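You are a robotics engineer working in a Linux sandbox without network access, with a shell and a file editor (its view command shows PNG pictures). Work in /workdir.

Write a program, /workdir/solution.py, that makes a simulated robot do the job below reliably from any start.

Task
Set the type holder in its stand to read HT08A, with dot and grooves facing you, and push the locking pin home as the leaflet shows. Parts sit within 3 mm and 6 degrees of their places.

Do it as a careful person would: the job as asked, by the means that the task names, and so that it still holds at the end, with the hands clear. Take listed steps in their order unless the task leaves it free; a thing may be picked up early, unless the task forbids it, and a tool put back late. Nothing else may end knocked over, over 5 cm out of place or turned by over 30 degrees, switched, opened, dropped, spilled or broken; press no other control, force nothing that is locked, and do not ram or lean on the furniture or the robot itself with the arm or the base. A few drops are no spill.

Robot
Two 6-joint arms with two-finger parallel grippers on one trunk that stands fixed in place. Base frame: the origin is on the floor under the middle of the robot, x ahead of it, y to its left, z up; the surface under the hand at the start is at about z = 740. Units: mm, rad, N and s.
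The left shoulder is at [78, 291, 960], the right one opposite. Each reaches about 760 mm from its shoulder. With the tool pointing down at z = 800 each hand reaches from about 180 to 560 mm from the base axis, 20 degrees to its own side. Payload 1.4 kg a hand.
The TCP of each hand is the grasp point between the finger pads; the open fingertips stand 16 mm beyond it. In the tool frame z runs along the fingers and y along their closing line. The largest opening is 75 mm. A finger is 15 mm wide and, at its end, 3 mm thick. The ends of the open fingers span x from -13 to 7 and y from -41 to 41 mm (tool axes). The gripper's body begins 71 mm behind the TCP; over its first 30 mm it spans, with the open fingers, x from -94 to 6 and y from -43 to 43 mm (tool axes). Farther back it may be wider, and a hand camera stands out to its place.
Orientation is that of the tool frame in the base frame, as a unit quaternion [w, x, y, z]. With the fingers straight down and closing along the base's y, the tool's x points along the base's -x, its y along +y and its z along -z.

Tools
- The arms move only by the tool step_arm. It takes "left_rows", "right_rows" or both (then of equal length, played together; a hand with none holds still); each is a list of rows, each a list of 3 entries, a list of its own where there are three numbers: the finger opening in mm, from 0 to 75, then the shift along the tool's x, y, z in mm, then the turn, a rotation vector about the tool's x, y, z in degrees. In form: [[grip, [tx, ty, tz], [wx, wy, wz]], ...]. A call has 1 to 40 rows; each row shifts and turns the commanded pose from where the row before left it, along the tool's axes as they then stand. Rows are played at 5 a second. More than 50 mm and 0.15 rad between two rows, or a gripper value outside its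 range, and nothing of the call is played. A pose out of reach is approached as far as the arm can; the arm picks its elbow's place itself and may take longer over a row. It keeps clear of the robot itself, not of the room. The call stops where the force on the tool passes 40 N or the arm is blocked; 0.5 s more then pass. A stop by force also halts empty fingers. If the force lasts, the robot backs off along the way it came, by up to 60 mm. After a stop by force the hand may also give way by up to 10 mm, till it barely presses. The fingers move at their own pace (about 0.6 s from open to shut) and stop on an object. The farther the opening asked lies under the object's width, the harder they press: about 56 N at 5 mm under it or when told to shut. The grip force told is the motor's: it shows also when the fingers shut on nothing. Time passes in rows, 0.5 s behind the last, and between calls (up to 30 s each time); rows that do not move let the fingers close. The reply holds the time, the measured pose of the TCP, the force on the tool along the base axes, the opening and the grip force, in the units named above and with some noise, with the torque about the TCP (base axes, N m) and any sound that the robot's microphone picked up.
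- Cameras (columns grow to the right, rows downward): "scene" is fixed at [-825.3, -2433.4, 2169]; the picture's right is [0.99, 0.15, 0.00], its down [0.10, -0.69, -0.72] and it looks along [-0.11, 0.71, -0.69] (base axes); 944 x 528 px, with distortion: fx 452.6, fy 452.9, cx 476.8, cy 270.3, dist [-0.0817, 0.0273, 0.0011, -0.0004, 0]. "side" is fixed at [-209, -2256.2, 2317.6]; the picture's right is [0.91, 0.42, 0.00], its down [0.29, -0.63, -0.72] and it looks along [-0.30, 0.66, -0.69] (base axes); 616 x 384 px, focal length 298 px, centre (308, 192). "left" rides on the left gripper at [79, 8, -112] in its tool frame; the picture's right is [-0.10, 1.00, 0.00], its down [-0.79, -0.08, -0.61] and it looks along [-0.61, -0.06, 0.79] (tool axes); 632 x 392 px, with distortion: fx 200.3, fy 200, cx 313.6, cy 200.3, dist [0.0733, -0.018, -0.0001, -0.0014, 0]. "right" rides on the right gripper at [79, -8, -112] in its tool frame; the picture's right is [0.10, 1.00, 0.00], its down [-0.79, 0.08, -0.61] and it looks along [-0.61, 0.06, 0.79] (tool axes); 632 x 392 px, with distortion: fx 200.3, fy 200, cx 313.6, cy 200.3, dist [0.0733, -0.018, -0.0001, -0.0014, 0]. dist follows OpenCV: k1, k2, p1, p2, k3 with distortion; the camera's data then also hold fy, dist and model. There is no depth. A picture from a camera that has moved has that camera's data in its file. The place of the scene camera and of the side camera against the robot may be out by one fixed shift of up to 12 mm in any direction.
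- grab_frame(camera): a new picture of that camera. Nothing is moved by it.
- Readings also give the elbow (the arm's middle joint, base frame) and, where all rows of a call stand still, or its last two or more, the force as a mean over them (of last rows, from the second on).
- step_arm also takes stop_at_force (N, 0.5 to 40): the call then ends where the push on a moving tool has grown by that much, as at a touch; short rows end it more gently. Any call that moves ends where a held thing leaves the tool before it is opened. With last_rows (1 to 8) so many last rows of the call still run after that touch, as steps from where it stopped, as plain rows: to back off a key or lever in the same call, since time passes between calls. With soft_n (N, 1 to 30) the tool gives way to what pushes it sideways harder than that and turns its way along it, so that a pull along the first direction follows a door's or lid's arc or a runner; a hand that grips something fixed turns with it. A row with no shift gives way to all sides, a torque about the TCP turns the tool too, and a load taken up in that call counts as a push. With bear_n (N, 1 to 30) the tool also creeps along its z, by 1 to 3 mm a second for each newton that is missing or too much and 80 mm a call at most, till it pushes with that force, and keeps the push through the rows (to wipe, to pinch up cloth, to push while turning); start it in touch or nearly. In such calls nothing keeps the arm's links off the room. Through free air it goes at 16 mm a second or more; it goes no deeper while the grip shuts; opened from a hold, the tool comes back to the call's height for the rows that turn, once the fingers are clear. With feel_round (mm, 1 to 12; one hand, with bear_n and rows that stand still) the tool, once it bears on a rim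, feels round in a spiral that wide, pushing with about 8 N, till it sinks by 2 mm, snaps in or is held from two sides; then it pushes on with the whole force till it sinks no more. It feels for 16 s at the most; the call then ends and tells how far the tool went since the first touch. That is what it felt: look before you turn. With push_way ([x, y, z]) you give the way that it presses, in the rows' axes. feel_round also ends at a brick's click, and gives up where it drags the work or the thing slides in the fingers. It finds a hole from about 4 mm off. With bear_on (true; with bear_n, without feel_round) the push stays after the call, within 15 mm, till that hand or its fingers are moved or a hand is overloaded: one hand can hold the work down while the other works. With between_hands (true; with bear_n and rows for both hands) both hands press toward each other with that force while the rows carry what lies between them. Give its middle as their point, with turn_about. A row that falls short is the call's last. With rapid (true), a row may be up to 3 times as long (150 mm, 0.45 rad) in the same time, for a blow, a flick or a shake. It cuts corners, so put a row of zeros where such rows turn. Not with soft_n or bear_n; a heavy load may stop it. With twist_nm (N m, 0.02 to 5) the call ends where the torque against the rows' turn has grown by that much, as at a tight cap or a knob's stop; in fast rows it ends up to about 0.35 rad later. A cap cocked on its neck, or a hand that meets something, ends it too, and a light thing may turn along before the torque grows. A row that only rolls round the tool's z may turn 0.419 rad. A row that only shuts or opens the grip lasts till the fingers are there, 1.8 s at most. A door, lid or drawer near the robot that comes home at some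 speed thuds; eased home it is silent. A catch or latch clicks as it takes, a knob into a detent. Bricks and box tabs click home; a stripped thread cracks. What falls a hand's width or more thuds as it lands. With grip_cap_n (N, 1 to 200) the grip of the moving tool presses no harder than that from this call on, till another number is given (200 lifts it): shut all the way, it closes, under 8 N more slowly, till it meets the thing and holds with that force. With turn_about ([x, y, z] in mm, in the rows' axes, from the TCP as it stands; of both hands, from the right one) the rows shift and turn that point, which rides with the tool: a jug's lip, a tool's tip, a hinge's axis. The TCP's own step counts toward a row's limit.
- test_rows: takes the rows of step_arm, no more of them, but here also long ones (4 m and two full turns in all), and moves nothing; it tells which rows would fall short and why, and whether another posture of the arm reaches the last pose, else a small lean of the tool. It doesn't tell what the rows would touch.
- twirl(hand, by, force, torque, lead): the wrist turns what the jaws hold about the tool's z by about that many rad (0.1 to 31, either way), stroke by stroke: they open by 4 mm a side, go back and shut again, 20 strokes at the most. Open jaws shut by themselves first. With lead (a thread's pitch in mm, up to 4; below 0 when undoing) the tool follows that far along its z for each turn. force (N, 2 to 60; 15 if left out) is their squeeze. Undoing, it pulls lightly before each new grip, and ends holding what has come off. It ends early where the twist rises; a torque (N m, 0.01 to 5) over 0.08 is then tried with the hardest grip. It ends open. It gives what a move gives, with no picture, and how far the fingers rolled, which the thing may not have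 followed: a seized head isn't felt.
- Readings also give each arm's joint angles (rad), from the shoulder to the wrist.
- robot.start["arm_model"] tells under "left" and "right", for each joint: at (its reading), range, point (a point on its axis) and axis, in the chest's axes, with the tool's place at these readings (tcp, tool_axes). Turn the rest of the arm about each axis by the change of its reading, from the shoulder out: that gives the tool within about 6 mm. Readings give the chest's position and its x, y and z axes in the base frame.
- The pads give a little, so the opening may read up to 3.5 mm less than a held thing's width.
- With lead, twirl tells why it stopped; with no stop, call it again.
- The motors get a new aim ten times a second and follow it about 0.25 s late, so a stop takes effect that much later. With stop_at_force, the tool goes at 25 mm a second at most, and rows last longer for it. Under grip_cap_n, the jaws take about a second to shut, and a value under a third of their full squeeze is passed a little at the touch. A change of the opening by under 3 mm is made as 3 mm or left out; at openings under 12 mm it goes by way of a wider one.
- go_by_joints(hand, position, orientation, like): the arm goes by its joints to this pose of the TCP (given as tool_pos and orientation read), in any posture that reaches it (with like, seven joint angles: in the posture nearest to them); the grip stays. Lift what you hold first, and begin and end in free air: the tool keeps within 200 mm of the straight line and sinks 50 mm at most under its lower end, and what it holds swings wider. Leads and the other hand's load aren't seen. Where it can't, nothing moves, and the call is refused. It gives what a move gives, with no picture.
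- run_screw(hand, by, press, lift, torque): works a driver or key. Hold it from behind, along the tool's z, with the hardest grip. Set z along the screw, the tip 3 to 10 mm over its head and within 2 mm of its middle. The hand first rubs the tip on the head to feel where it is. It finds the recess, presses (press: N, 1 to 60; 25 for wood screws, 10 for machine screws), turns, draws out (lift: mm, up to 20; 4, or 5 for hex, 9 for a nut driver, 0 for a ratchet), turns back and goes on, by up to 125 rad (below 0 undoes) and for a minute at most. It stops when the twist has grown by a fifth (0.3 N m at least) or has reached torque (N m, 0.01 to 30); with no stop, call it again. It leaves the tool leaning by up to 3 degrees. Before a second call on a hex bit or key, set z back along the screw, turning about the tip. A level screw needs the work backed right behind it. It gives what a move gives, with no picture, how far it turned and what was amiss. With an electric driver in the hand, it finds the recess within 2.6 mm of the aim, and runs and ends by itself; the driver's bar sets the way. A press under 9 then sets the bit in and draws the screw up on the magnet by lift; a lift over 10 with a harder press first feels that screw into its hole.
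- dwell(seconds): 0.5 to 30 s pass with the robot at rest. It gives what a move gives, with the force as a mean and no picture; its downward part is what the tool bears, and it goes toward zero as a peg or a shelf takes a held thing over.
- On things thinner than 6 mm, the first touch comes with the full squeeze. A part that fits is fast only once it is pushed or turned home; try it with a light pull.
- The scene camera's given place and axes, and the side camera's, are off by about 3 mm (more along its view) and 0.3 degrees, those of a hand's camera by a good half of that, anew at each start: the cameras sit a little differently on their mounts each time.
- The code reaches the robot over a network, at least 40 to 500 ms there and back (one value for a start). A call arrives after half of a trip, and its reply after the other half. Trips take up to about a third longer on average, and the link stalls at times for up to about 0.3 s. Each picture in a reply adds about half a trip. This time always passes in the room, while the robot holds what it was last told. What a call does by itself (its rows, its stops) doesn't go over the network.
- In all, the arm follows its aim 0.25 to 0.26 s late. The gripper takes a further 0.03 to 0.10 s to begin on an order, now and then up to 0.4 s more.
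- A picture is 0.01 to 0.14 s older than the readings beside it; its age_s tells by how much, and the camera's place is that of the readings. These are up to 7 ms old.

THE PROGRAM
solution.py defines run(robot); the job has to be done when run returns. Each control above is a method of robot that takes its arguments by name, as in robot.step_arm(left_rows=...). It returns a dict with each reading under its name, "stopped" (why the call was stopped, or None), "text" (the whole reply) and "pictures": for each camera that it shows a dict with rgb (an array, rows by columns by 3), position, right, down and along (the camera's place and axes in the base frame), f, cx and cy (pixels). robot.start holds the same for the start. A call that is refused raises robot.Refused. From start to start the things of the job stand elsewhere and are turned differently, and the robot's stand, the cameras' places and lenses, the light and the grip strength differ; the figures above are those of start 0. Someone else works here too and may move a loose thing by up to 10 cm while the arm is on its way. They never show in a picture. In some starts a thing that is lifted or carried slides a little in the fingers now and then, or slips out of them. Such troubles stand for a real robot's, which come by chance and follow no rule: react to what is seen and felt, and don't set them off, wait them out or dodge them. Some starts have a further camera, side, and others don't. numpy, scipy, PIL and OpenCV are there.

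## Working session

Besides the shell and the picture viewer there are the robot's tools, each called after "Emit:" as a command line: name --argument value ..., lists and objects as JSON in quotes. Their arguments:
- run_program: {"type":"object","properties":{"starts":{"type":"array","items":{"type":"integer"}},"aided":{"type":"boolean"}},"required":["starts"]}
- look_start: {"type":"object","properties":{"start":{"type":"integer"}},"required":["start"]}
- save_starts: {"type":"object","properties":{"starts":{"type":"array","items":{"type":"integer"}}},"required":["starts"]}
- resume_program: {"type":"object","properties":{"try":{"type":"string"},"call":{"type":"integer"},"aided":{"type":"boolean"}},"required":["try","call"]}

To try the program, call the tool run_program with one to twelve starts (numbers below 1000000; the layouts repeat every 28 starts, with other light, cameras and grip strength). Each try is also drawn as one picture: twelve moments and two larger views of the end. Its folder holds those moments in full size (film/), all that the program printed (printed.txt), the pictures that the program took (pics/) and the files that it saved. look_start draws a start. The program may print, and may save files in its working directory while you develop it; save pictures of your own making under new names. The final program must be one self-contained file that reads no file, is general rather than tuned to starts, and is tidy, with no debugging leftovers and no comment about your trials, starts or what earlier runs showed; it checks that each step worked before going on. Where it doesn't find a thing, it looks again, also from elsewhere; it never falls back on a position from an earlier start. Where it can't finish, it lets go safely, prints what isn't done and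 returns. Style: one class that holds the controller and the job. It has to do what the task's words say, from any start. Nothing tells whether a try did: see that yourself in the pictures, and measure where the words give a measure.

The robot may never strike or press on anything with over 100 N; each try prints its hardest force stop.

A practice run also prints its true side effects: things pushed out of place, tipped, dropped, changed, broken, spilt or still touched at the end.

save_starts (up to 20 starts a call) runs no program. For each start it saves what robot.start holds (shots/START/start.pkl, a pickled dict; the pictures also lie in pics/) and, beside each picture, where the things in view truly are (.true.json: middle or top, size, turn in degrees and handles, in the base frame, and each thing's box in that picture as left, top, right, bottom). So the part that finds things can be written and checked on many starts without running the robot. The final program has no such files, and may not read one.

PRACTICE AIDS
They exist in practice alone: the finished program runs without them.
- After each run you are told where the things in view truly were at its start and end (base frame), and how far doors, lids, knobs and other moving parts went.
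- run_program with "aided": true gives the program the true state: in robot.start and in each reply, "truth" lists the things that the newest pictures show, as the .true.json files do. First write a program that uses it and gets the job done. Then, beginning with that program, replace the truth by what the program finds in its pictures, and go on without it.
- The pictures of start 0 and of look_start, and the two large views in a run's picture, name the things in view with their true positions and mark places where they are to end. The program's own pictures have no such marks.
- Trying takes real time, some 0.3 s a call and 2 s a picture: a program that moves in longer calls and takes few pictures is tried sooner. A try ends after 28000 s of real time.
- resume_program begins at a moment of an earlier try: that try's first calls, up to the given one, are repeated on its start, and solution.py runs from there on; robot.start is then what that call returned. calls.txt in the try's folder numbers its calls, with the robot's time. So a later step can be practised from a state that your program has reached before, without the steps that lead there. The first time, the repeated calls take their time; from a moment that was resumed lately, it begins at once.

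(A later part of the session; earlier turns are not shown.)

View /workdir/pics/m.png

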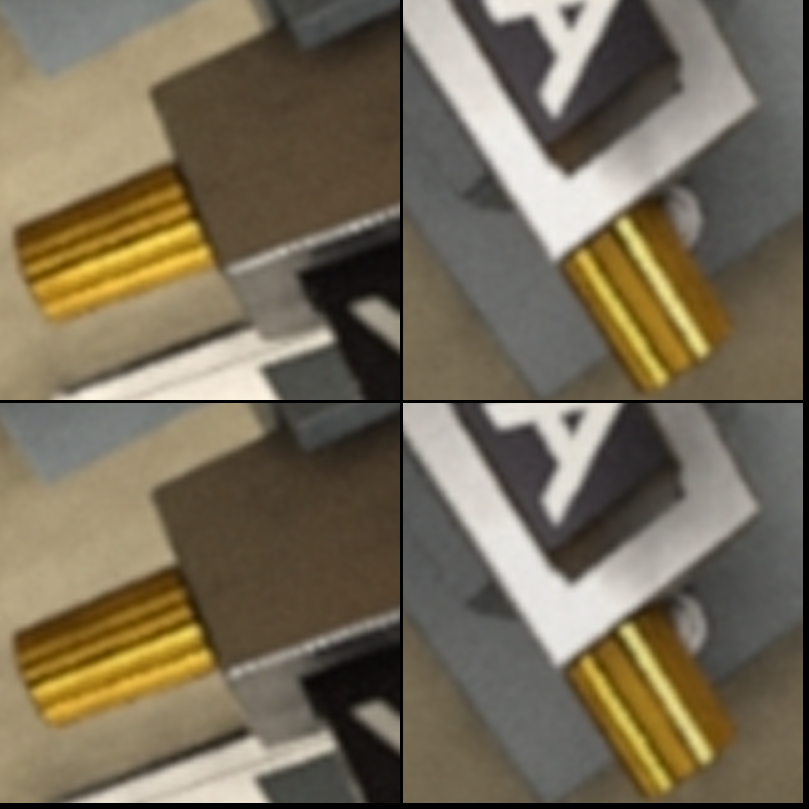

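```bash
cd /workdir; cat solution.py; ls; wc -l src/*.py; cat dev/todo.py; cat dev/exp.py; cat dev/build.py; df -h /workdir | tail -1
```

```text
import sys
sys.path.insert(0,'/workdir/dev')
from exp import run
L
dev
mont.py
pics
runs
shots
solution.py
src
start0
summ.py
   195 src/a_geom.py
   178 src/b_cam.py
   127 src/c_hand.py
   277 src/d_shape.py
   257 src/e_room.py
   148 src/f_read.py
    90 src/g_hold.py
   296 src/m_ctrl.py
   148 src/n_find.py
   104 src/p_plan.py
   343 src/q_job.py
  2163 total
j.advance('pin')
T=j.parts['pin']; seat=j.seats('pin')[0]; axis=seat.hole[:3,2]
j.park('right')
def side():
  return [j.look_from([seat.hole[:3,3]+3*axis],unit(d),(130,150,175)) for d in ([-1,0,0.3],[-0.1,0,1])]
H=thing(make_shape([ring(0*EX,EX,7)],[((-9,-9,-9),(9,9,9))]),T.pose)
V=side()
st=j.plan(T,j.seats('pin'),'seat'); j.grasp(T,st); hand=st.hand; s0=j.tool(hand); j.give_way(hand,[s0])
for d in (2,4,6,8,10,12,14,18,22,26):
    j.follow(hand,[moved(s0,d*axis)]); print(d,f1(j.tool(hand)[:3,3]-s0[:3,3]),f1(j.reply[hand+'_ft_force']))
for d in (22,18,14,12,10,8,6,4,2,0,-2,-4,-8,-12,-20,-30):
    j.follow(hand,[moved(s0,d*axis)]); print(d,f1(j.tool(hand)[:3,3]-s0[:3,3]),f1(j.reply[hand+'_ft_force']),[l for l in j.reply['text'].split('\n') if 'ound' in l or 'lick' in l])
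j.follow(hand,[j.tool(hand)]); j.let_go(hand); j.park('right')
V+=side()
grid([draw(v,[T],size=400,centre=H,dots=0) for v in V],2,'999_side.png')
from dbg import *
import traceback
class Counted:
    def __init__(s,r,n=0): s.r=r; s.start=r.start; s.n=n; s.Refused=r.Refused; s.T={}
    def __getattr__(s,n):
        def f(**kw):
            s.n+=1; o=getattr(s.r,n)(**kw); s.last=o
            if n=='grab_frame' and o.get('truth'): s.T={NAMES.get(t['name'],t['name']):t for t in o['truth']}
            if n=='test_rows' and ('short' in o['text'] and 'no row' not in o['text'].lower()): print('   test_rows',o['text'][:200].replace(chr(10),' | '))
            if o.get('stopped'): print('   !! stopped',o['stopped'],'call',s.n)
            return o
        return f
def f1(v): return np.array2string(np.asarray(v,float),precision=1,separator=' ')
KEEP=True
class X(TypeSetter):
    before=None
    def say(s,*a): print(f'[{s.robot.n} t{s.reply["clock"]:.0f}]',*a,file=LOG,flush=True)
    def advance(s,name):
        s.ck(name); return super().advance(name)
    def ck(s,name):
        r=s.robot; s.robot=None; s.n0=r.n; rep=s.reply; s.reply={k:v for k,v in rep.items() if k not in('pictures','truth')}
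        dump(s,f'/workdir/dev/ck/run/{os.getcwd().split("start")[-1]}_{rep["clock"]:.1f}.pkl'); s.robot=r
        s.say('== CK',name)
    def take_stock(s):
        if s.room: return
        super().take_stock(); s.say('stock',' '.join(f'{n}:{t.agreement:.2f}'+('' if t.sure else '?') for n,t in s.parts.items()),'unread',len(s.unread()),'stand',ps(s.stand.pose))
    def plan(s,T,seats,only=None):
        p=super().plan(T,seats,only)
        if p: s.say('plan',T.name,p.hand,f'c{p.cost:.1f} o{p.opening:.0f}',gdesc(p.grasp),f'low {f1(p.seat.low)}' if p.seat else 'rest '+ps(p.rest))
        else: s.say('plan NONE',T.name,ps(T.pose))
        return p
    def shot(s,tag,views,things,centre=None):
        if KEEP: dump(Record(views=[Record(**{k:x for k,x in v.__dict__.items() if k in('pose','lens','rgb','clear','hand')}) for v in views],things=things,others=s.others(*things),truth=s.robot.T.get(things[0].name),before=X.before,hue={h:a.hue for h,a in s.arms.items()},tools={h:s.tool(h) for h in HANDS},stand=s.stand.pose),f'{s.robot.n:03d}_{tag}.pkl')
        grid([draw(v,things,size=400,centre=centre or things[0],pad=22,others=s.others(*things)) for v in views],3,f'{s.robot.n:03d}_{tag}.png')
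    def check_place(s,hand,T,reach):
        X.before=b=T.pose
        try: super().check_place(hand,T,reach)
        finally: s.shot('place',[X.seen],[T]); s.say('  place',f'a{T.agreement:.2f} n{T.samples:.0f}',f1(twist_between(b,T.pose)*[1,1,1,57,57,57]))
    all=[]
    def look(s,hand): s.__class__.seen=super().look(hand); X.all=X.all[-3:]+[s.seen]; return s.seen
    def two_views(s,*a):
        V=super().two_views(*a); X.V=V
        if len(V)<2: s.say('  ONE VIEW'); s.keep('oneview',a)
        return V
    def keep(s,tag,extra=None):
        r=s.robot; s.robot=None; s.reply={k:v for k,v in s.reply.items() if k not in('pictures','truth')}
        dump((s,extra),f'{r.n:03d}_{tag}.pkl'); s.robot=r
    def measure_grip(s,hand,points,axis,anchored,*a):
        T=s.arms[hand].held; b=T.grip; X.before=T.pose; g=super().measure_grip(hand,points,axis,anchored,*a)
        s.say('  grip',f'w{s.opening(hand)} a{T.agreement:.2f}','anch',[round(float(getattr(v,'agreement',0)),2) for v in X.V],'slip',f1(twist_between(b,T.grip)*[1,1,1,57,57,57]),'corr',f1(twist_between(T.grip,g)*[1,1,1,57,57,57]))
        T.pose=s.tool(hand)@g; s.shot('grip',X.V,[T]+(s.fixed if anchored else [])); return g
    seat=None
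    def play(s,hand,aims):
        try: super().play(hand,aims)
        except Trouble: s.say('PLAY',ps(aims[-1]),s.reply['stopped'],[l for l in s.reply['text'].split(chr(10)) if 'reach' in l],s.arm_gap(hand,[s.tool(hand)])); raise
    def follow(s,hand,poses,force=np.zeros(3),*a,**k):
        super().follow(hand,poses,force,*a,**k); T=s.arms[hand].held
        if X.seat and T and np.any(force):
            g=sys._getframe(2).f_locals.get('grip',T.grip); P=inv(X.seat.hole)@s.tool(hand)@g@X.seat.foot
            X.stages.append(f1(apply(P,X.seat.low)-X.seat.low)+f'{np.array(s.reply[hand+"_ft_force"])@X.seat.hole[:3,2]:.0f}')
    def lead_in(s,hand,T,seat,grip):
        X.stages=[]; X.seat=seat; ok=None
        try: ok=super().lead_in(hand,T,seat,grip); return ok
        finally: s.say('  lead',ok,' '.join(X.stages).replace('  ',' ').replace('[ ','[')); X.seat=None
    def find_bore(s,hand,seat,grip):
        n=s.robot.n; ok=super().find_bore(hand,seat,grip); s.say('  bore',ok,'calls',s.robot.n-n,f1((inv(seat.hole)@s.tool(hand)@grip@seat.foot)[:3,3])); return ok
    def drive(s,hand,seat,grip):
        n=s.robot.n; super().drive(hand,seat,grip); s.say('  drive calls',s.robot.n-n,f1((inv(seat.hole)@s.tool(hand)@grip@seat.foot)[:3,3]))
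    def check_seat(s,T,seat,views):
        X.all=list(views)
        try: super().check_seat(T,seat,views)
        finally:
            t=s.robot.T.get(T.name); s.say('  seat',f'a{T.agreement:.2f}',[round(float(v.agreement),2) for v in X.all],f1(twist_between(seat_pose(seat,-seat.depth),T.pose)*[1,1,1,57,57,57]),t and (t['centre'],t['yaw'],t['tilt']) or '')
            s.shot('seat',X.all,[T]+[o for o in s.fixed if o is not T])
    def find(s,name):
        super().find(name); s.say('  find',name,name in s.parts and ps(s.parts[name].pose),'unread',len(s.unread()))
    def inspect(s,T):
        r=super().inspect(T); s.say('  inspect',T.name,r,f'a{T.agreement:.2f} e{getattr(T,"evidence",0):.0f}',ps(T.pose)); return r
    def attempt(s,action,*a):
        def logged(*a):
            try: return action(*a)
            except Trouble as e: s.say('!!',e); raise
            except Exception: s.say('!!!! EXC'); traceback.print_exc(file=LOG); raise
        if action==s.recover:
            try: logged()
            except Exception: pass
        else: super().attempt(logged,*a)
def run(robot):
    global T0,LOG; T0=time.time(); LOG=open('log.txt','w'); out=sys.stdout; sys.stdout=open('prints.txt','w') if 'work' in open('/workdir/dev/todo.py').read() else LOG
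    if robot.start.get('clock',0)>0:
        F=glob.glob(f'/workdir/dev/ck/run/{os.getcwd().split("start")[-1]}_*.pkl'); c=robot.start['clock']; gap=lambda f:abs(float(f.split('_')[-1][:-4])-c)
        best=min(map(gap,F)); f=max([f for f in F if gap(f)<best+1.5],key=os.path.getmtime); print('resume',c,f)
        j=undump(f); j.__dict__.setdefault('misses',[]); j.robot=Counted(robot,j.n0); j.note(robot.start); [a.masks.clear() for a in j.arms.values()]
    else: j=X(Counted(robot))
    try: exec(open('/workdir/dev/todo.py').read(),{**globals(),'j':j})
    except Exception: traceback.print_exc(file=LOG)
    j.say('end',round(time.time()-T0)); sys.stdout=out
import glob,sys
src=''.join(open(f).read() for f in sorted(glob.glob('/workdir/src/[a-z]_*.py')))
open('/workdir/dev/sol.py','w').write(src)
if 'final' in sys.argv: open('/workdir/solution.py','w').write(src)
/dev/vda        252G  2.7G   79G   4% /
```

```bash
cd /workdir; cat src/a_geom.py src/b_cam.py src/c_hand.py
```

```text
"""Sets the type holder in its stand to read HT08A and locks it with the pin."""
from functools import lru_cache
from types import SimpleNamespace as Record

import cv2
import numpy as np
from scipy import ndimage, sparse
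from scipy.spatial import ConvexHull, cKDTree
from scipy.spatial.transform import Rotation

TABLE = 740.0
SHOULDER_Z = 960.0
HANDS = ("left", "right")
EX, EY, EZ = np.eye(3)


# ---------------------------------------------------------------- frames

def unit(v):
    v = np.asarray(v, float)
    return v / (np.linalg.norm(v, axis=-1, keepdims=True) + 1e-12)


def norm(v):
    return np.linalg.norm(v, axis=-1)


def shift(x=0.0, y=0.0, z=0.0):
    x, y, z = np.broadcast_arrays(x, y, z)
    M = np.zeros(x.shape + (4, 4)) + np.eye(4)
    M[..., 0, 3], M[..., 1, 3], M[..., 2, 3] = x, y, z
    return M


def spin(axis, angle):
    """Turn(s) by angle (rad) about coordinate axis 0, 1 or 2."""
    angle = np.asarray(angle, float)
    i, j = (axis + 1) % 3, (axis + 2) % 3
    M = np.zeros(angle.shape + (4, 4)) + np.eye(4)
    M[..., i, i] = M[..., j, j] = np.cos(angle)
    M[..., j, i] = np.sin(angle)
    M[..., i, j] = -np.sin(angle)
    return M


def rx(degrees):
    return spin(0, np.radians(degrees))


def ry(degrees):
    return spin(1, np.radians(degrees))


def rz(degrees):
    return spin(2, np.radians(degrees))


def frame(R, p=(0, 0, 0)):
    M = np.eye(4)
    M[:3, :3], M[:3, 3] = R, p
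    return M


def axes_frame(axes, p):
    u, _, v = np.linalg.svd(np.array(axes, float).T)
    return frame(u @ v, p)


def rotation(vector):
    return cv2.Rodrigues(np.array(vector, float).reshape(3, 1))[0]


def rotation_vector(R):
    return Rotation.from_matrix(R[..., :3, :3]).as_rotvec()


def angle_between(A, B):
    """Degrees of turn between frames."""
    trace = np.sum(A[..., :3, :3] * B[..., :3, :3], axis=(-1, -2))
    return np.degrees(np.arccos(np.clip((trace - 1) / 2, -1, 1)))


def inv(M):
    return np.linalg.inv(M)


def apply(M, P):
    return np.asarray(P, float) @ np.swapaxes(M[..., :3, :3], -1, -2) + (
        M[:3, 3] if M.ndim == 2 else M[..., None, :3, 3])


def twisted(M, x):
    """M shifted by x[:3] and turned about its own origin by x[3:], both in base axes."""
    return frame(rotation(x[3:6]) @ M[:3, :3], M[:3, 3] + x[:3])


def twist_between(A, B):
    return np.r_[B[:3, 3] - A[:3, 3], rotation_vector(B[:3, :3] @ A[:3, :3].T)]


def between(A, B, count):
    """So many frames evenly on the way from A to B, the last being B."""
    return [twisted(A, twist_between(A, B) * i / count) for i in range(1, count + 1)]


def leaning(x, y, z, yaw=0, forward=0, sideways=0):
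    """Tool pose(s) with the fingers down, leaning forward and sideways, then turned."""
    return shift(x, y, z) @ rz(yaw) @ ry(-np.asarray(forward)) @ rx(sideways) @ ry(180)


def lattice(*ranges):
    return np.stack(np.meshgrid(*ranges, indexing="ij"), axis=-1).reshape(-1, len(ranges))


def skew(w):
    return np.cross(np.eye(3), w[..., None, :])


# ---------------------------------------------------------------- the arms

JOINT_AXES = (2, 1, 1, 1, 0, 2)


def arm_geometry(model):
    """Link offsets and joint ranges of an arm; every joint is zero with the arm straight up."""
    used = [0, 1, 3, 4, 5, 6]
    point = np.array(model["point"])[used] + SHOULDER_Z * EZ
    axis = unit(np.array(model["axis"])[used])
    tool = axes_frame(model["tool_axes"], np.array(model["tcp"]) + SHOULDER_Z * EZ)
    wrist = point[4] + axis[4] * ((point[5] - point[4]) @ axis[4])
    lengths = norm(np.diff(np.vstack([point[1:4], wrist]), axis=0))
    links = [np.r_[point[0, :2], point[1, 2]], norm((point[1] - point[0])[:2]) * EX,
             *(lengths[:, None] * EZ), 0 * EZ, -apply(inv(tool), wrist)]
    arm = Record(links=np.array(links), limits=np.tile([-9.0, 9.0], (6, 1)))
    q = solve_joints(arm, tool)[0]
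    sign = np.sign(np.sum(joint_axes(link_frames(arm, q)) * axis, axis=1))
    play = np.array(model["range"])[used] - np.array(model["at"])[used, None]
    arm.limits = np.sort(q[:, None] + sign[:, None] * play, axis=1)
    return arm


def link_frames(arm, q):
    """The frames of the six joints and of the tool."""
    M, frames = np.eye(4), []
    for i, axis in enumerate(JOINT_AXES):
        M = M @ shift(*arm.links[i]) @ spin(axis, q[..., i])
        frames.append(M)
    return np.stack(frames + [M @ shift(*arm.links[6])], axis=-3)


def tool_pose(arm, q):
    return link_frames(arm, q)[..., 6, :, :]


def joint_axes(frames):
    return np.stack([frames[..., i, :3, a] for i, a in enumerate(JOINT_AXES)], axis=-2)


def jacobian(frames, point):
    axes = joint_axes(frames)
    return np.vstack([np.cross(axes, point - frames[:6, :3, 3]).T, axes.T])


def solve_joints(arm, M):
    """Joint angles for tool pose(s) M and their margin (rad) to the limits, < 0 out of reach."""
    wrist = M[..., :3, 3] - M[..., :3, :3] @ arm.links[6] - arm.links[0]
    turn = np.arctan2(wrist[..., 1], wrist[..., 0])
    R = spin(2, -turn) @ M
    pitch = np.arctan2(R[..., 0, 2], R[..., 2, 2]) % (2 * np.pi)
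    upper, fore, hand = arm.links[2:5, 2]
    out = norm(wrist[..., :2]) - arm.links[1, 0] - hand * np.sin(pitch)
    up = wrist[..., 2] - hand * np.cos(pitch)
    cosine = (out ** 2 + up ** 2 - upper ** 2 - fore ** 2) / (2 * upper * fore)
    elbow = np.arccos(np.clip(cosine, -1, 1))
    shoulder = np.arctan2(out, up) - np.arctan2(fore * np.sin(elbow), upper + fore * np.cos(elbow))
    q = np.stack([turn, shoulder, elbow, pitch - shoulder - elbow,
                  -np.arcsin(np.clip(R[..., 1, 2], -1, 1)),
                  np.arctan2(R[..., 1, 0], R[..., 1, 1])], axis=-1)
    margin = np.minimum(q - arm.limits[:, 0], arm.limits[:, 1] - q).min(axis=-1)
    return q, np.minimum(margin, np.minimum(elbow - 0.25, 4 * (0.97 - cosine)))


def gravity_load(frames):
    """Rough torque (N m) of the arm's weight on each joint."""
    p = frames[:, :3, 3]
    masses = [(1.5, (p[1] + p[2]) / 2, 2), (1.0, (p[2] + p[3]) / 2, 3), (0.4, p[3], 4),
              (0.4, p[4], 5), (0.9, apply(frames[6], [-30, 0, -95]), 6)]
    axes = joint_axes(frames)
    return sum(9.81e-3 * kg * np.sum(np.cross(at - p[:6], -EZ) * axes, axis=1) * (np.arange(6) < n)
               for kg, at, n in masses)


def read_pose(reply, hand):
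    w, x, y, z = reply[hand + "_orientation"]
    return frame(Rotation.from_quat([x, y, z, w]).as_matrix(), reply[hand + "_tool_pos"])


# ---------------------------------------------------------------- cameras

def camera_pose(picture):
    return axes_frame([picture["right"], picture["down"], picture["along"]], picture["position"])


def lens_of(picture):
    return Record(f=np.array([picture["f"], picture.get("fy", picture["f"])]),
                  centre=np.array([picture["cx"], picture["cy"]]),
                  dist=list(picture.get("dist", [0] * 5))[:4], size=picture["rgb"].shape[1::-1])


def distort(lens, x, y):
    k1, k2, p1, p2 = lens.dist
    r2 = x * x + y * y
    gain = 1 + r2 * (k1 + k2 * r2)
    return (x * gain + 2 * p1 * x * y + p2 * (r2 + 2 * x * x),
            y * gain + 2 * p2 * x * y + p1 * (r2 + 2 * y * y))


def to_pixels(lens, Q):
    """Pixels of points in the camera's frame; far outside the picture if it can't see them."""
    z = np.maximum(Q[..., 2], 1e-3)
    x, y = np.clip(Q[..., 0] / z, -9, 9), np.clip(Q[..., 1] / z, -9, 9)
    uv = np.stack(distort(lens, x, y), axis=-1) * lens.f.astype(x.dtype) + lens.centre.astype(x.dtype)
    uv[(z < 1) | (x * x + y * y > 3.6)] = -1000
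    return uv.astype(np.float32)


def project(view, P):
    return to_pixels(view.lens, (P - view.pose[:3, 3]) @ view.pose[:3, :3])


def to_rays(lens, uv):
    target = (np.asarray(uv, float) - lens.centre) / lens.f
    xy = target.copy()
    for _ in range(8):
        xy += 0.9 * (target - np.stack(distort(lens, xy[..., 0], xy[..., 1]), axis=-1))
    return np.concatenate([xy, np.ones(xy.shape[:-1] + (1,))], axis=-1)


def rays(view, uv):
    return unit(to_rays(view.lens, uv) @ view.pose[:3, :3].T)


def at_height(view, uv, z):
    d = rays(view, uv)
    return view.pose[:3, 3] + d * ((z - view.pose[2, 3]) / np.minimum(d[..., 2], -1e-3))[..., None]


def sample(image, uv, how=cv2.INTER_LINEAR):
    """Picture values at any array of pixel places; 0 outside."""
    flat = np.asarray(uv, np.float32).reshape(-1, 2)
    padded = np.zeros((len(flat) // 512 * 512 + 512, 2), np.float32)
    padded[:len(flat)] = flat
    values = cv2.remap(image, padded.reshape(-1, 512, 2), None, how)
    return values.reshape((-1,) + image.shape[2:])[:len(flat)].reshape(uv.shape[:-1] + image.shape[2:])


def lookup(mask, uv):
    return sample(mask, uv, cv2.INTER_NEAREST)


def blur(image, sigma):
    return cv2.GaussianBlur(np.asarray(image, np.float32), (0, 0), sigma)


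def erode(mask, size):
    return cv2.erode(mask.astype(np.uint8), np.ones((size, size), np.uint8))


def dilate(mask, size):
    return cv2.dilate(mask.astype(np.uint8), np.ones((size, size), np.uint8))


def peak_offset(before, peak, after):
    return 0.5 * (before - after) / (before - 2 * peak + after - 1e-9)


# ---------------------------------------------------------------- self-calibration
# An arm's errors: joint offsets, camera mount, sag under load and backlash, six numbers each.

ERROR_SPREAD = np.r_[np.radians([2.0] * 6), [1.2] * 3, np.radians([0.2] * 3),
                     np.radians([0.01, 0.2, 0.2, 1, 1, 1]), np.radians([0.1] * 6)]
JOINT_SCATTER = np.radians([0.06, 0.06, 0.06, 0.12, 0.12, 0.12])


def joint_error(arm, load, lag):
    return arm.errors[:6] + arm.errors[12:18] * load + arm.errors[18:] * lag


def true_mount(arm):
    return arm.mount @ frame(rotation(arm.errors[9:12]), arm.errors[6:9])


def place_view(arm, view):
    """Puts the view where the arm's errors say; gives the derivatives by them and by the joints."""
    frames = link_frames(arm, view.q + joint_error(arm, view.load, view.lag) + view.scatter)
    view.tool = frames[6]
    view.pose = view.tool @ true_mount(arm)
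    by_joint = jacobian(frames, view.pose[:3, 3])
    by_mount = np.kron(np.eye(2), view.pose[:3, :3])
    return np.hstack([by_joint, by_mount, by_joint * view.load, by_joint * view.lag]), by_joint


def match_table(views, reach, cell, step, half=16):
    """Rows (view, view, ray, ray) that meet on the same spot of the table's mottled top."""
    x, y = np.meshgrid(np.arange(120, 750, cell), np.arange(-330, 470, cell), indexing="ij")
    ground = np.stack([x, y, np.full_like(x, TABLE)], axis=-1).astype(np.float32)

    def flattened(view):
        uv = project(view, ground)
        eye = view.pose[:3, 3]
        mask = (lookup(view.table, uv) * (norm(ground - eye) < 2.2 * (eye[2] - TABLE))).astype(np.float32)
        shade = sample(view.shade, uv) * mask
        fine, coarse = (blur(shade, s) / (blur(mask, s) + 1e-4) for s in (0.8, 4))
        return np.clip(fine - coarse, -0.04, 0.04) * mask, cv2.blur(mask, (2 * half + 1,) * 2)

    flat = [flattened(view) for view in views]
    rim, matches = half + reach, [np.zeros((0, 8))]
    for i, (texture, cover) in enumerate(flat):
        spots = rim + step * np.argwhere(cover[rim:-rim:step, rim:-rim:step] > 0.8)
        for j in range(i + 1, len(views)):
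            pairs = []
            for a, b in spots[flat[j][1][spots[:, 0], spots[:, 1]] > 0.6]:
                score = cv2.matchTemplate(flat[j][0][a - rim:a + rim + 1, b - rim:b + rim + 1],
                                          texture[a - half:a + half + 1, b - half:b + half + 1],
                                          cv2.TM_CCORR_NORMED)
                _, best, _, (v, u) = cv2.minMaxLoc(score)
                if best > 0.65 and 0 < u < 2 * reach and 0 < v < 2 * reach:
                    moved = [u + peak_offset(*score[u - 1:u + 2, v]) - reach,
                             v + peak_offset(*score[u, v - 1:v + 2]) - reach, 0]
                    pairs.append([ground[a, b], ground[a, b] + cell * np.array(moved)])
            if pairs:
                seen = [apply(inv(views[k].pose), P) for k, P in zip((i, j), np.swapaxes(pairs, 0, 1))]
                matches.append(np.c_[np.tile([i, j], (len(pairs), 1)), seen[0], seen[1]])
    return np.vstack(matches)


def adjust_errors(arms, views, matches, sigma):
    """Fits the arms' errors to the matches; gives the miss (mm) of each match."""
    n, count = len(matches), len(views)
    first, second = matches[:, 0].astype(int), matches[:, 1].astype(int)
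    prior = 1 / np.r_[ERROR_SPREAD, ERROR_SPREAD, np.tile(JOINT_SCATTER, count)] ** 2
    columns = np.c_[first[:, None] * 6 + np.arange(6), second[:, None] * 6 + np.arange(6)]
    for _ in range(8):
        chain = np.zeros((6 * count, len(prior)))
        for i, view in enumerate(views):
            rows, k = slice(6 * i, 6 * i + 6), 24 * HANDS.index(view.hand)
            chain[rows, k:k + 24], chain[rows, 48 + 6 * i:54 + 6 * i] = place_view(arms[view.hand], view)
        poses = np.array([view.pose for view in views])

        def landing(index, ray):
            d = np.einsum("nij,nj->ni", poses[index, :3, :3], ray)
            way = d * ((TABLE - poses[index, 2, 3]) / d[:, 2])[:, None]
            along = np.eye(2, 3) - (d[:, :2] / d[:, 2:])[:, :, None] * EZ
            return (poses[index, :3, 3] + way)[:, :2], np.concatenate([along, -along @ skew(way)], axis=2)

        (a, Ja), (b, Jb) = landing(first, matches[:, 2:5]), landing(second, matches[:, 5:8])
        height = (poses[first, 2, 3] + poses[second, 2, 3] - 2 * TABLE)[:, None]
        scale = 540 / height / sigma
        miss = (a - b) * scale
        J = np.concatenate([Ja, -Jb], axis=2) * scale[:, :, None]
        J[:, :, [2, 8]] -= (miss / height)[:, :, None]
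        J = sparse.csr_matrix((J.ravel(), (np.repeat(np.arange(2 * n), 12), np.repeat(columns, 2, 0).ravel())),
                              shape=(2 * n, 6 * count))
        weight = np.repeat(1 / (1 + norm(miss) ** 2), 2)
        x = np.concatenate([arms[hand].errors for hand in HANDS] + [view.scatter for view in views])
        H = chain.T @ (J.T @ sparse.diags(weight) @ J).toarray() @ chain + np.diag(prior)
        x -= np.linalg.solve(H, chain.T @ (J.T @ (weight * miss.ravel())) + prior * x)
        arms["left"].errors, arms["right"].errors = x[:24], x[24:48]
        for view, scatter in zip(views, x[48:].reshape(-1, 6)):
            view.scatter = scatter
    for view in views:
        place_view(arms[view.hand], view)
    return norm(miss) * sigma


# ---------------------------------------------------------------- the hand's own shape

# A finger from tip to root: z, far edge in x, thickness (tool frame, mm).
FINGER = np.array([(15, -7, 3), (0, -20, 5.5), (-13, -33, 8), (-32, -56, 16), (-42, -87, 20),
                   (-53, -96, 25), (-70, -96, 25)])
FINGER_BACK = 7.0
HAND_BOXES = [((-95, -44, -101), (7, 44, -68)), ((-80, -36, -145), (-8, 36, -101)),
              ((-8, -24, -135), (70, 24, -112)), ((64, -30, -146), (101, 30, -101)),
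              ((-82, -40, -205), (-6, 40, -145))]
HAND_OUTLINE = np.array([((-96, -62, -205), (7, 62, -32)), ((-56, -54, -32), (7, 54, 15)),
                         ((7, -30, -146), (101, 30, -101))], float)
TRUNK = np.array([((-110, -490, 830), (150, 490, 902)), ((-110, -40, 900), (-20, 40, 1500)),
                  ((20, 250, 900), (130, 350, 1020)), ((20, -350, 900), (130, -250, 1020))], float)


def spaced(a, b, gap):
    return np.linspace(a, b, max(2, int(np.ceil(np.max(np.abs(np.subtract(b, a))) / gap)) + 1))


def box_skin(low, high, gap):
    P = np.stack(np.meshgrid(*[spaced(a, b, gap) for a, b in zip(low, high)]), axis=-1).reshape(-1, 3)
    return P[np.any((P == low) | (P == high), axis=1)]


@lru_cache(maxsize=None)
def hand_pieces(opening, gap=10.0):
    """Points on the convex pieces of a hand."""
    pieces = []
    for side in (-1, 1):
        for a, b in zip(FINGER, FINGER[1:]):
            fine = gap * (0.6 if b[0] > -20 else 1.2)
            pieces.append(np.array([(x, side * (opening / 2 + y), z)
                                    for z, edge, thick in spaced(a, b, 1.5 * fine)
                                    for x in spaced(edge, FINGER_BACK, fine) for y in (0, thick)]))
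    return pieces + [box_skin(low, high, 1.6 * gap) for low, high in HAND_BOXES]


@lru_cache(maxsize=None)
def hand_points(opening):
    """Points on a hand and the room to allow round each."""
    P = np.unique(np.vstack(hand_pieces(opening, 9.0)[:4] + hand_pieces(opening, 9.0)[6:10]
                            + hand_pieces(opening, 14.0)[4:6] + hand_pieces(opening, 14.0)[10:]), axis=0)
    return P, np.interp(P[:, 2], (-70, -10, 5), (7, 2, 0))


def box_distance(P, boxes):
    """How far points lie outside the nearest of some boxes."""
    d = np.abs(P[..., None, :] - boxes.mean(axis=1)) - (boxes[:, 1] - boxes[:, 0]) / 2
    return (norm(np.maximum(d, 0)) + np.minimum(d.max(axis=-1), 0)).min(axis=-1)


def fill_hull(mask, uv):
    uv = uv[uv[:, 0] > -900]
    if len(uv) > 2:
        cv2.fillConvexPoly(mask, cv2.convexHull(np.round(uv).astype(np.int32)), 1)


def own_hand_mask(lens, mount, opening):
    mask = np.zeros(lens.size[::-1], np.uint8)
    for piece in hand_pieces(opening, 7.0)[:-3]:
        fill_hull(mask, to_pixels(lens, apply(inv(mount), piece)))
    return dilate(mask, 5)


def arm_beads(frames):
    """Centres and radii of balls that cover an arm from the shoulder to the wrist."""
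    p = frames[..., :3, 3]
    t = np.linspace(0, 1, 6)[:, None]
    beads = [p[..., i, None, :] * (1 - t) + p[..., i + 1, None, :] * t for i in (1, 2)]
    return np.concatenate(beads + [p[..., 4:5, :]], axis=-2), np.r_[[50.0] * 6, 62, 60, 55, 50, 45, 42, 45]


def other_arm_mask(view, frames, opening):
    mask = np.zeros(view.lens.size[::-1], np.uint8)
    for piece in hand_pieces(round(opening)):
        fill_hull(mask, project(view, apply(frames[6], piece)))
    ball = unit(box_skin((-1, -1, -1), (1, 1, 1), 0.5))
    for centre, radius in zip(*arm_beads(frames)):
        fill_hull(mask, project(view, centre + radius * ball))
    return dilate(mask, 5)


# ---------------------------------------------------------------- colours

def add_colours(view):
    logs = np.log(blur(view.rgb, 0.8) + 3)
    view.shade = logs.mean(axis=2)
    logs = blur(logs, 0.8)
    view.hue = logs[..., :2] - logs[..., 1:]


def table_pixels(view):
    x, y = np.meshgrid(np.arange(200, 620, 5), np.arange(-200, 380, 5))
    uv = project(view, np.stack([x, y, 0 * x + TABLE], axis=-1).reshape(-1, 3))
    return uv[lookup(view.clear, uv) > 0]


def table_hue(views):
    """The commonest hue over the work area."""
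    hues = np.vstack([sample(view.hue, table_pixels(view)) for view in views])
    hue = np.median(hues, axis=0)
    for _ in range(6):
        hue = hues[np.all(np.abs(hues - hue) < [0.04, 0.06], axis=1)].mean(axis=0)
    return hue


UNSEEN, BARE, WOOD, BLACK, BRASS, RED, OTHER, KNOWN = range(8)


def mark_table(view, hue):
    """Sorts the pixels by colour."""
    tint = view.hue - hue.astype(np.float32)
    warm, yellow = tint[..., 0], tint[..., 1]
    like = (np.abs(warm) < 0.06) & (np.abs(yellow) < 0.085) & (view.shade > np.log(40)) & (view.clear > 0)
    view.table = erode(dilate(erode(like, 5), 5), 5)
    view.bright = np.median(view.shade[view.table > 0]) if view.table.any() else np.log(120)
    view.grey = view.rgb.mean(axis=2, dtype=np.float32) / np.float32(np.exp(view.bright))
    light = view.shade - view.bright
    steep = norm(np.dstack(np.gradient(view.shade))) > 0.055
    gloss = (yellow < -0.1) & (warm - 0.4 * yellow > 0.045) & (warm < 0.08) & (light < 0)
    black = erode(dilate(view.clear * ((light < -0.95) | (erode(gloss, 2) > 0)), 5), 5)
    view.kinds = (view.clear * np.select(
        [black > 0, warm > 0.75, (yellow > 0.45) & (yellow > 2 * warm + 0.15), (warm > 0.12) & (yellow > 0.1),
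         dilate(erode(like & ~steep & (light > -0.6), 3), 3) > 0],
        [BLACK, RED, BRASS, WOOD, BARE], OTHER)).astype(np.uint8)
```

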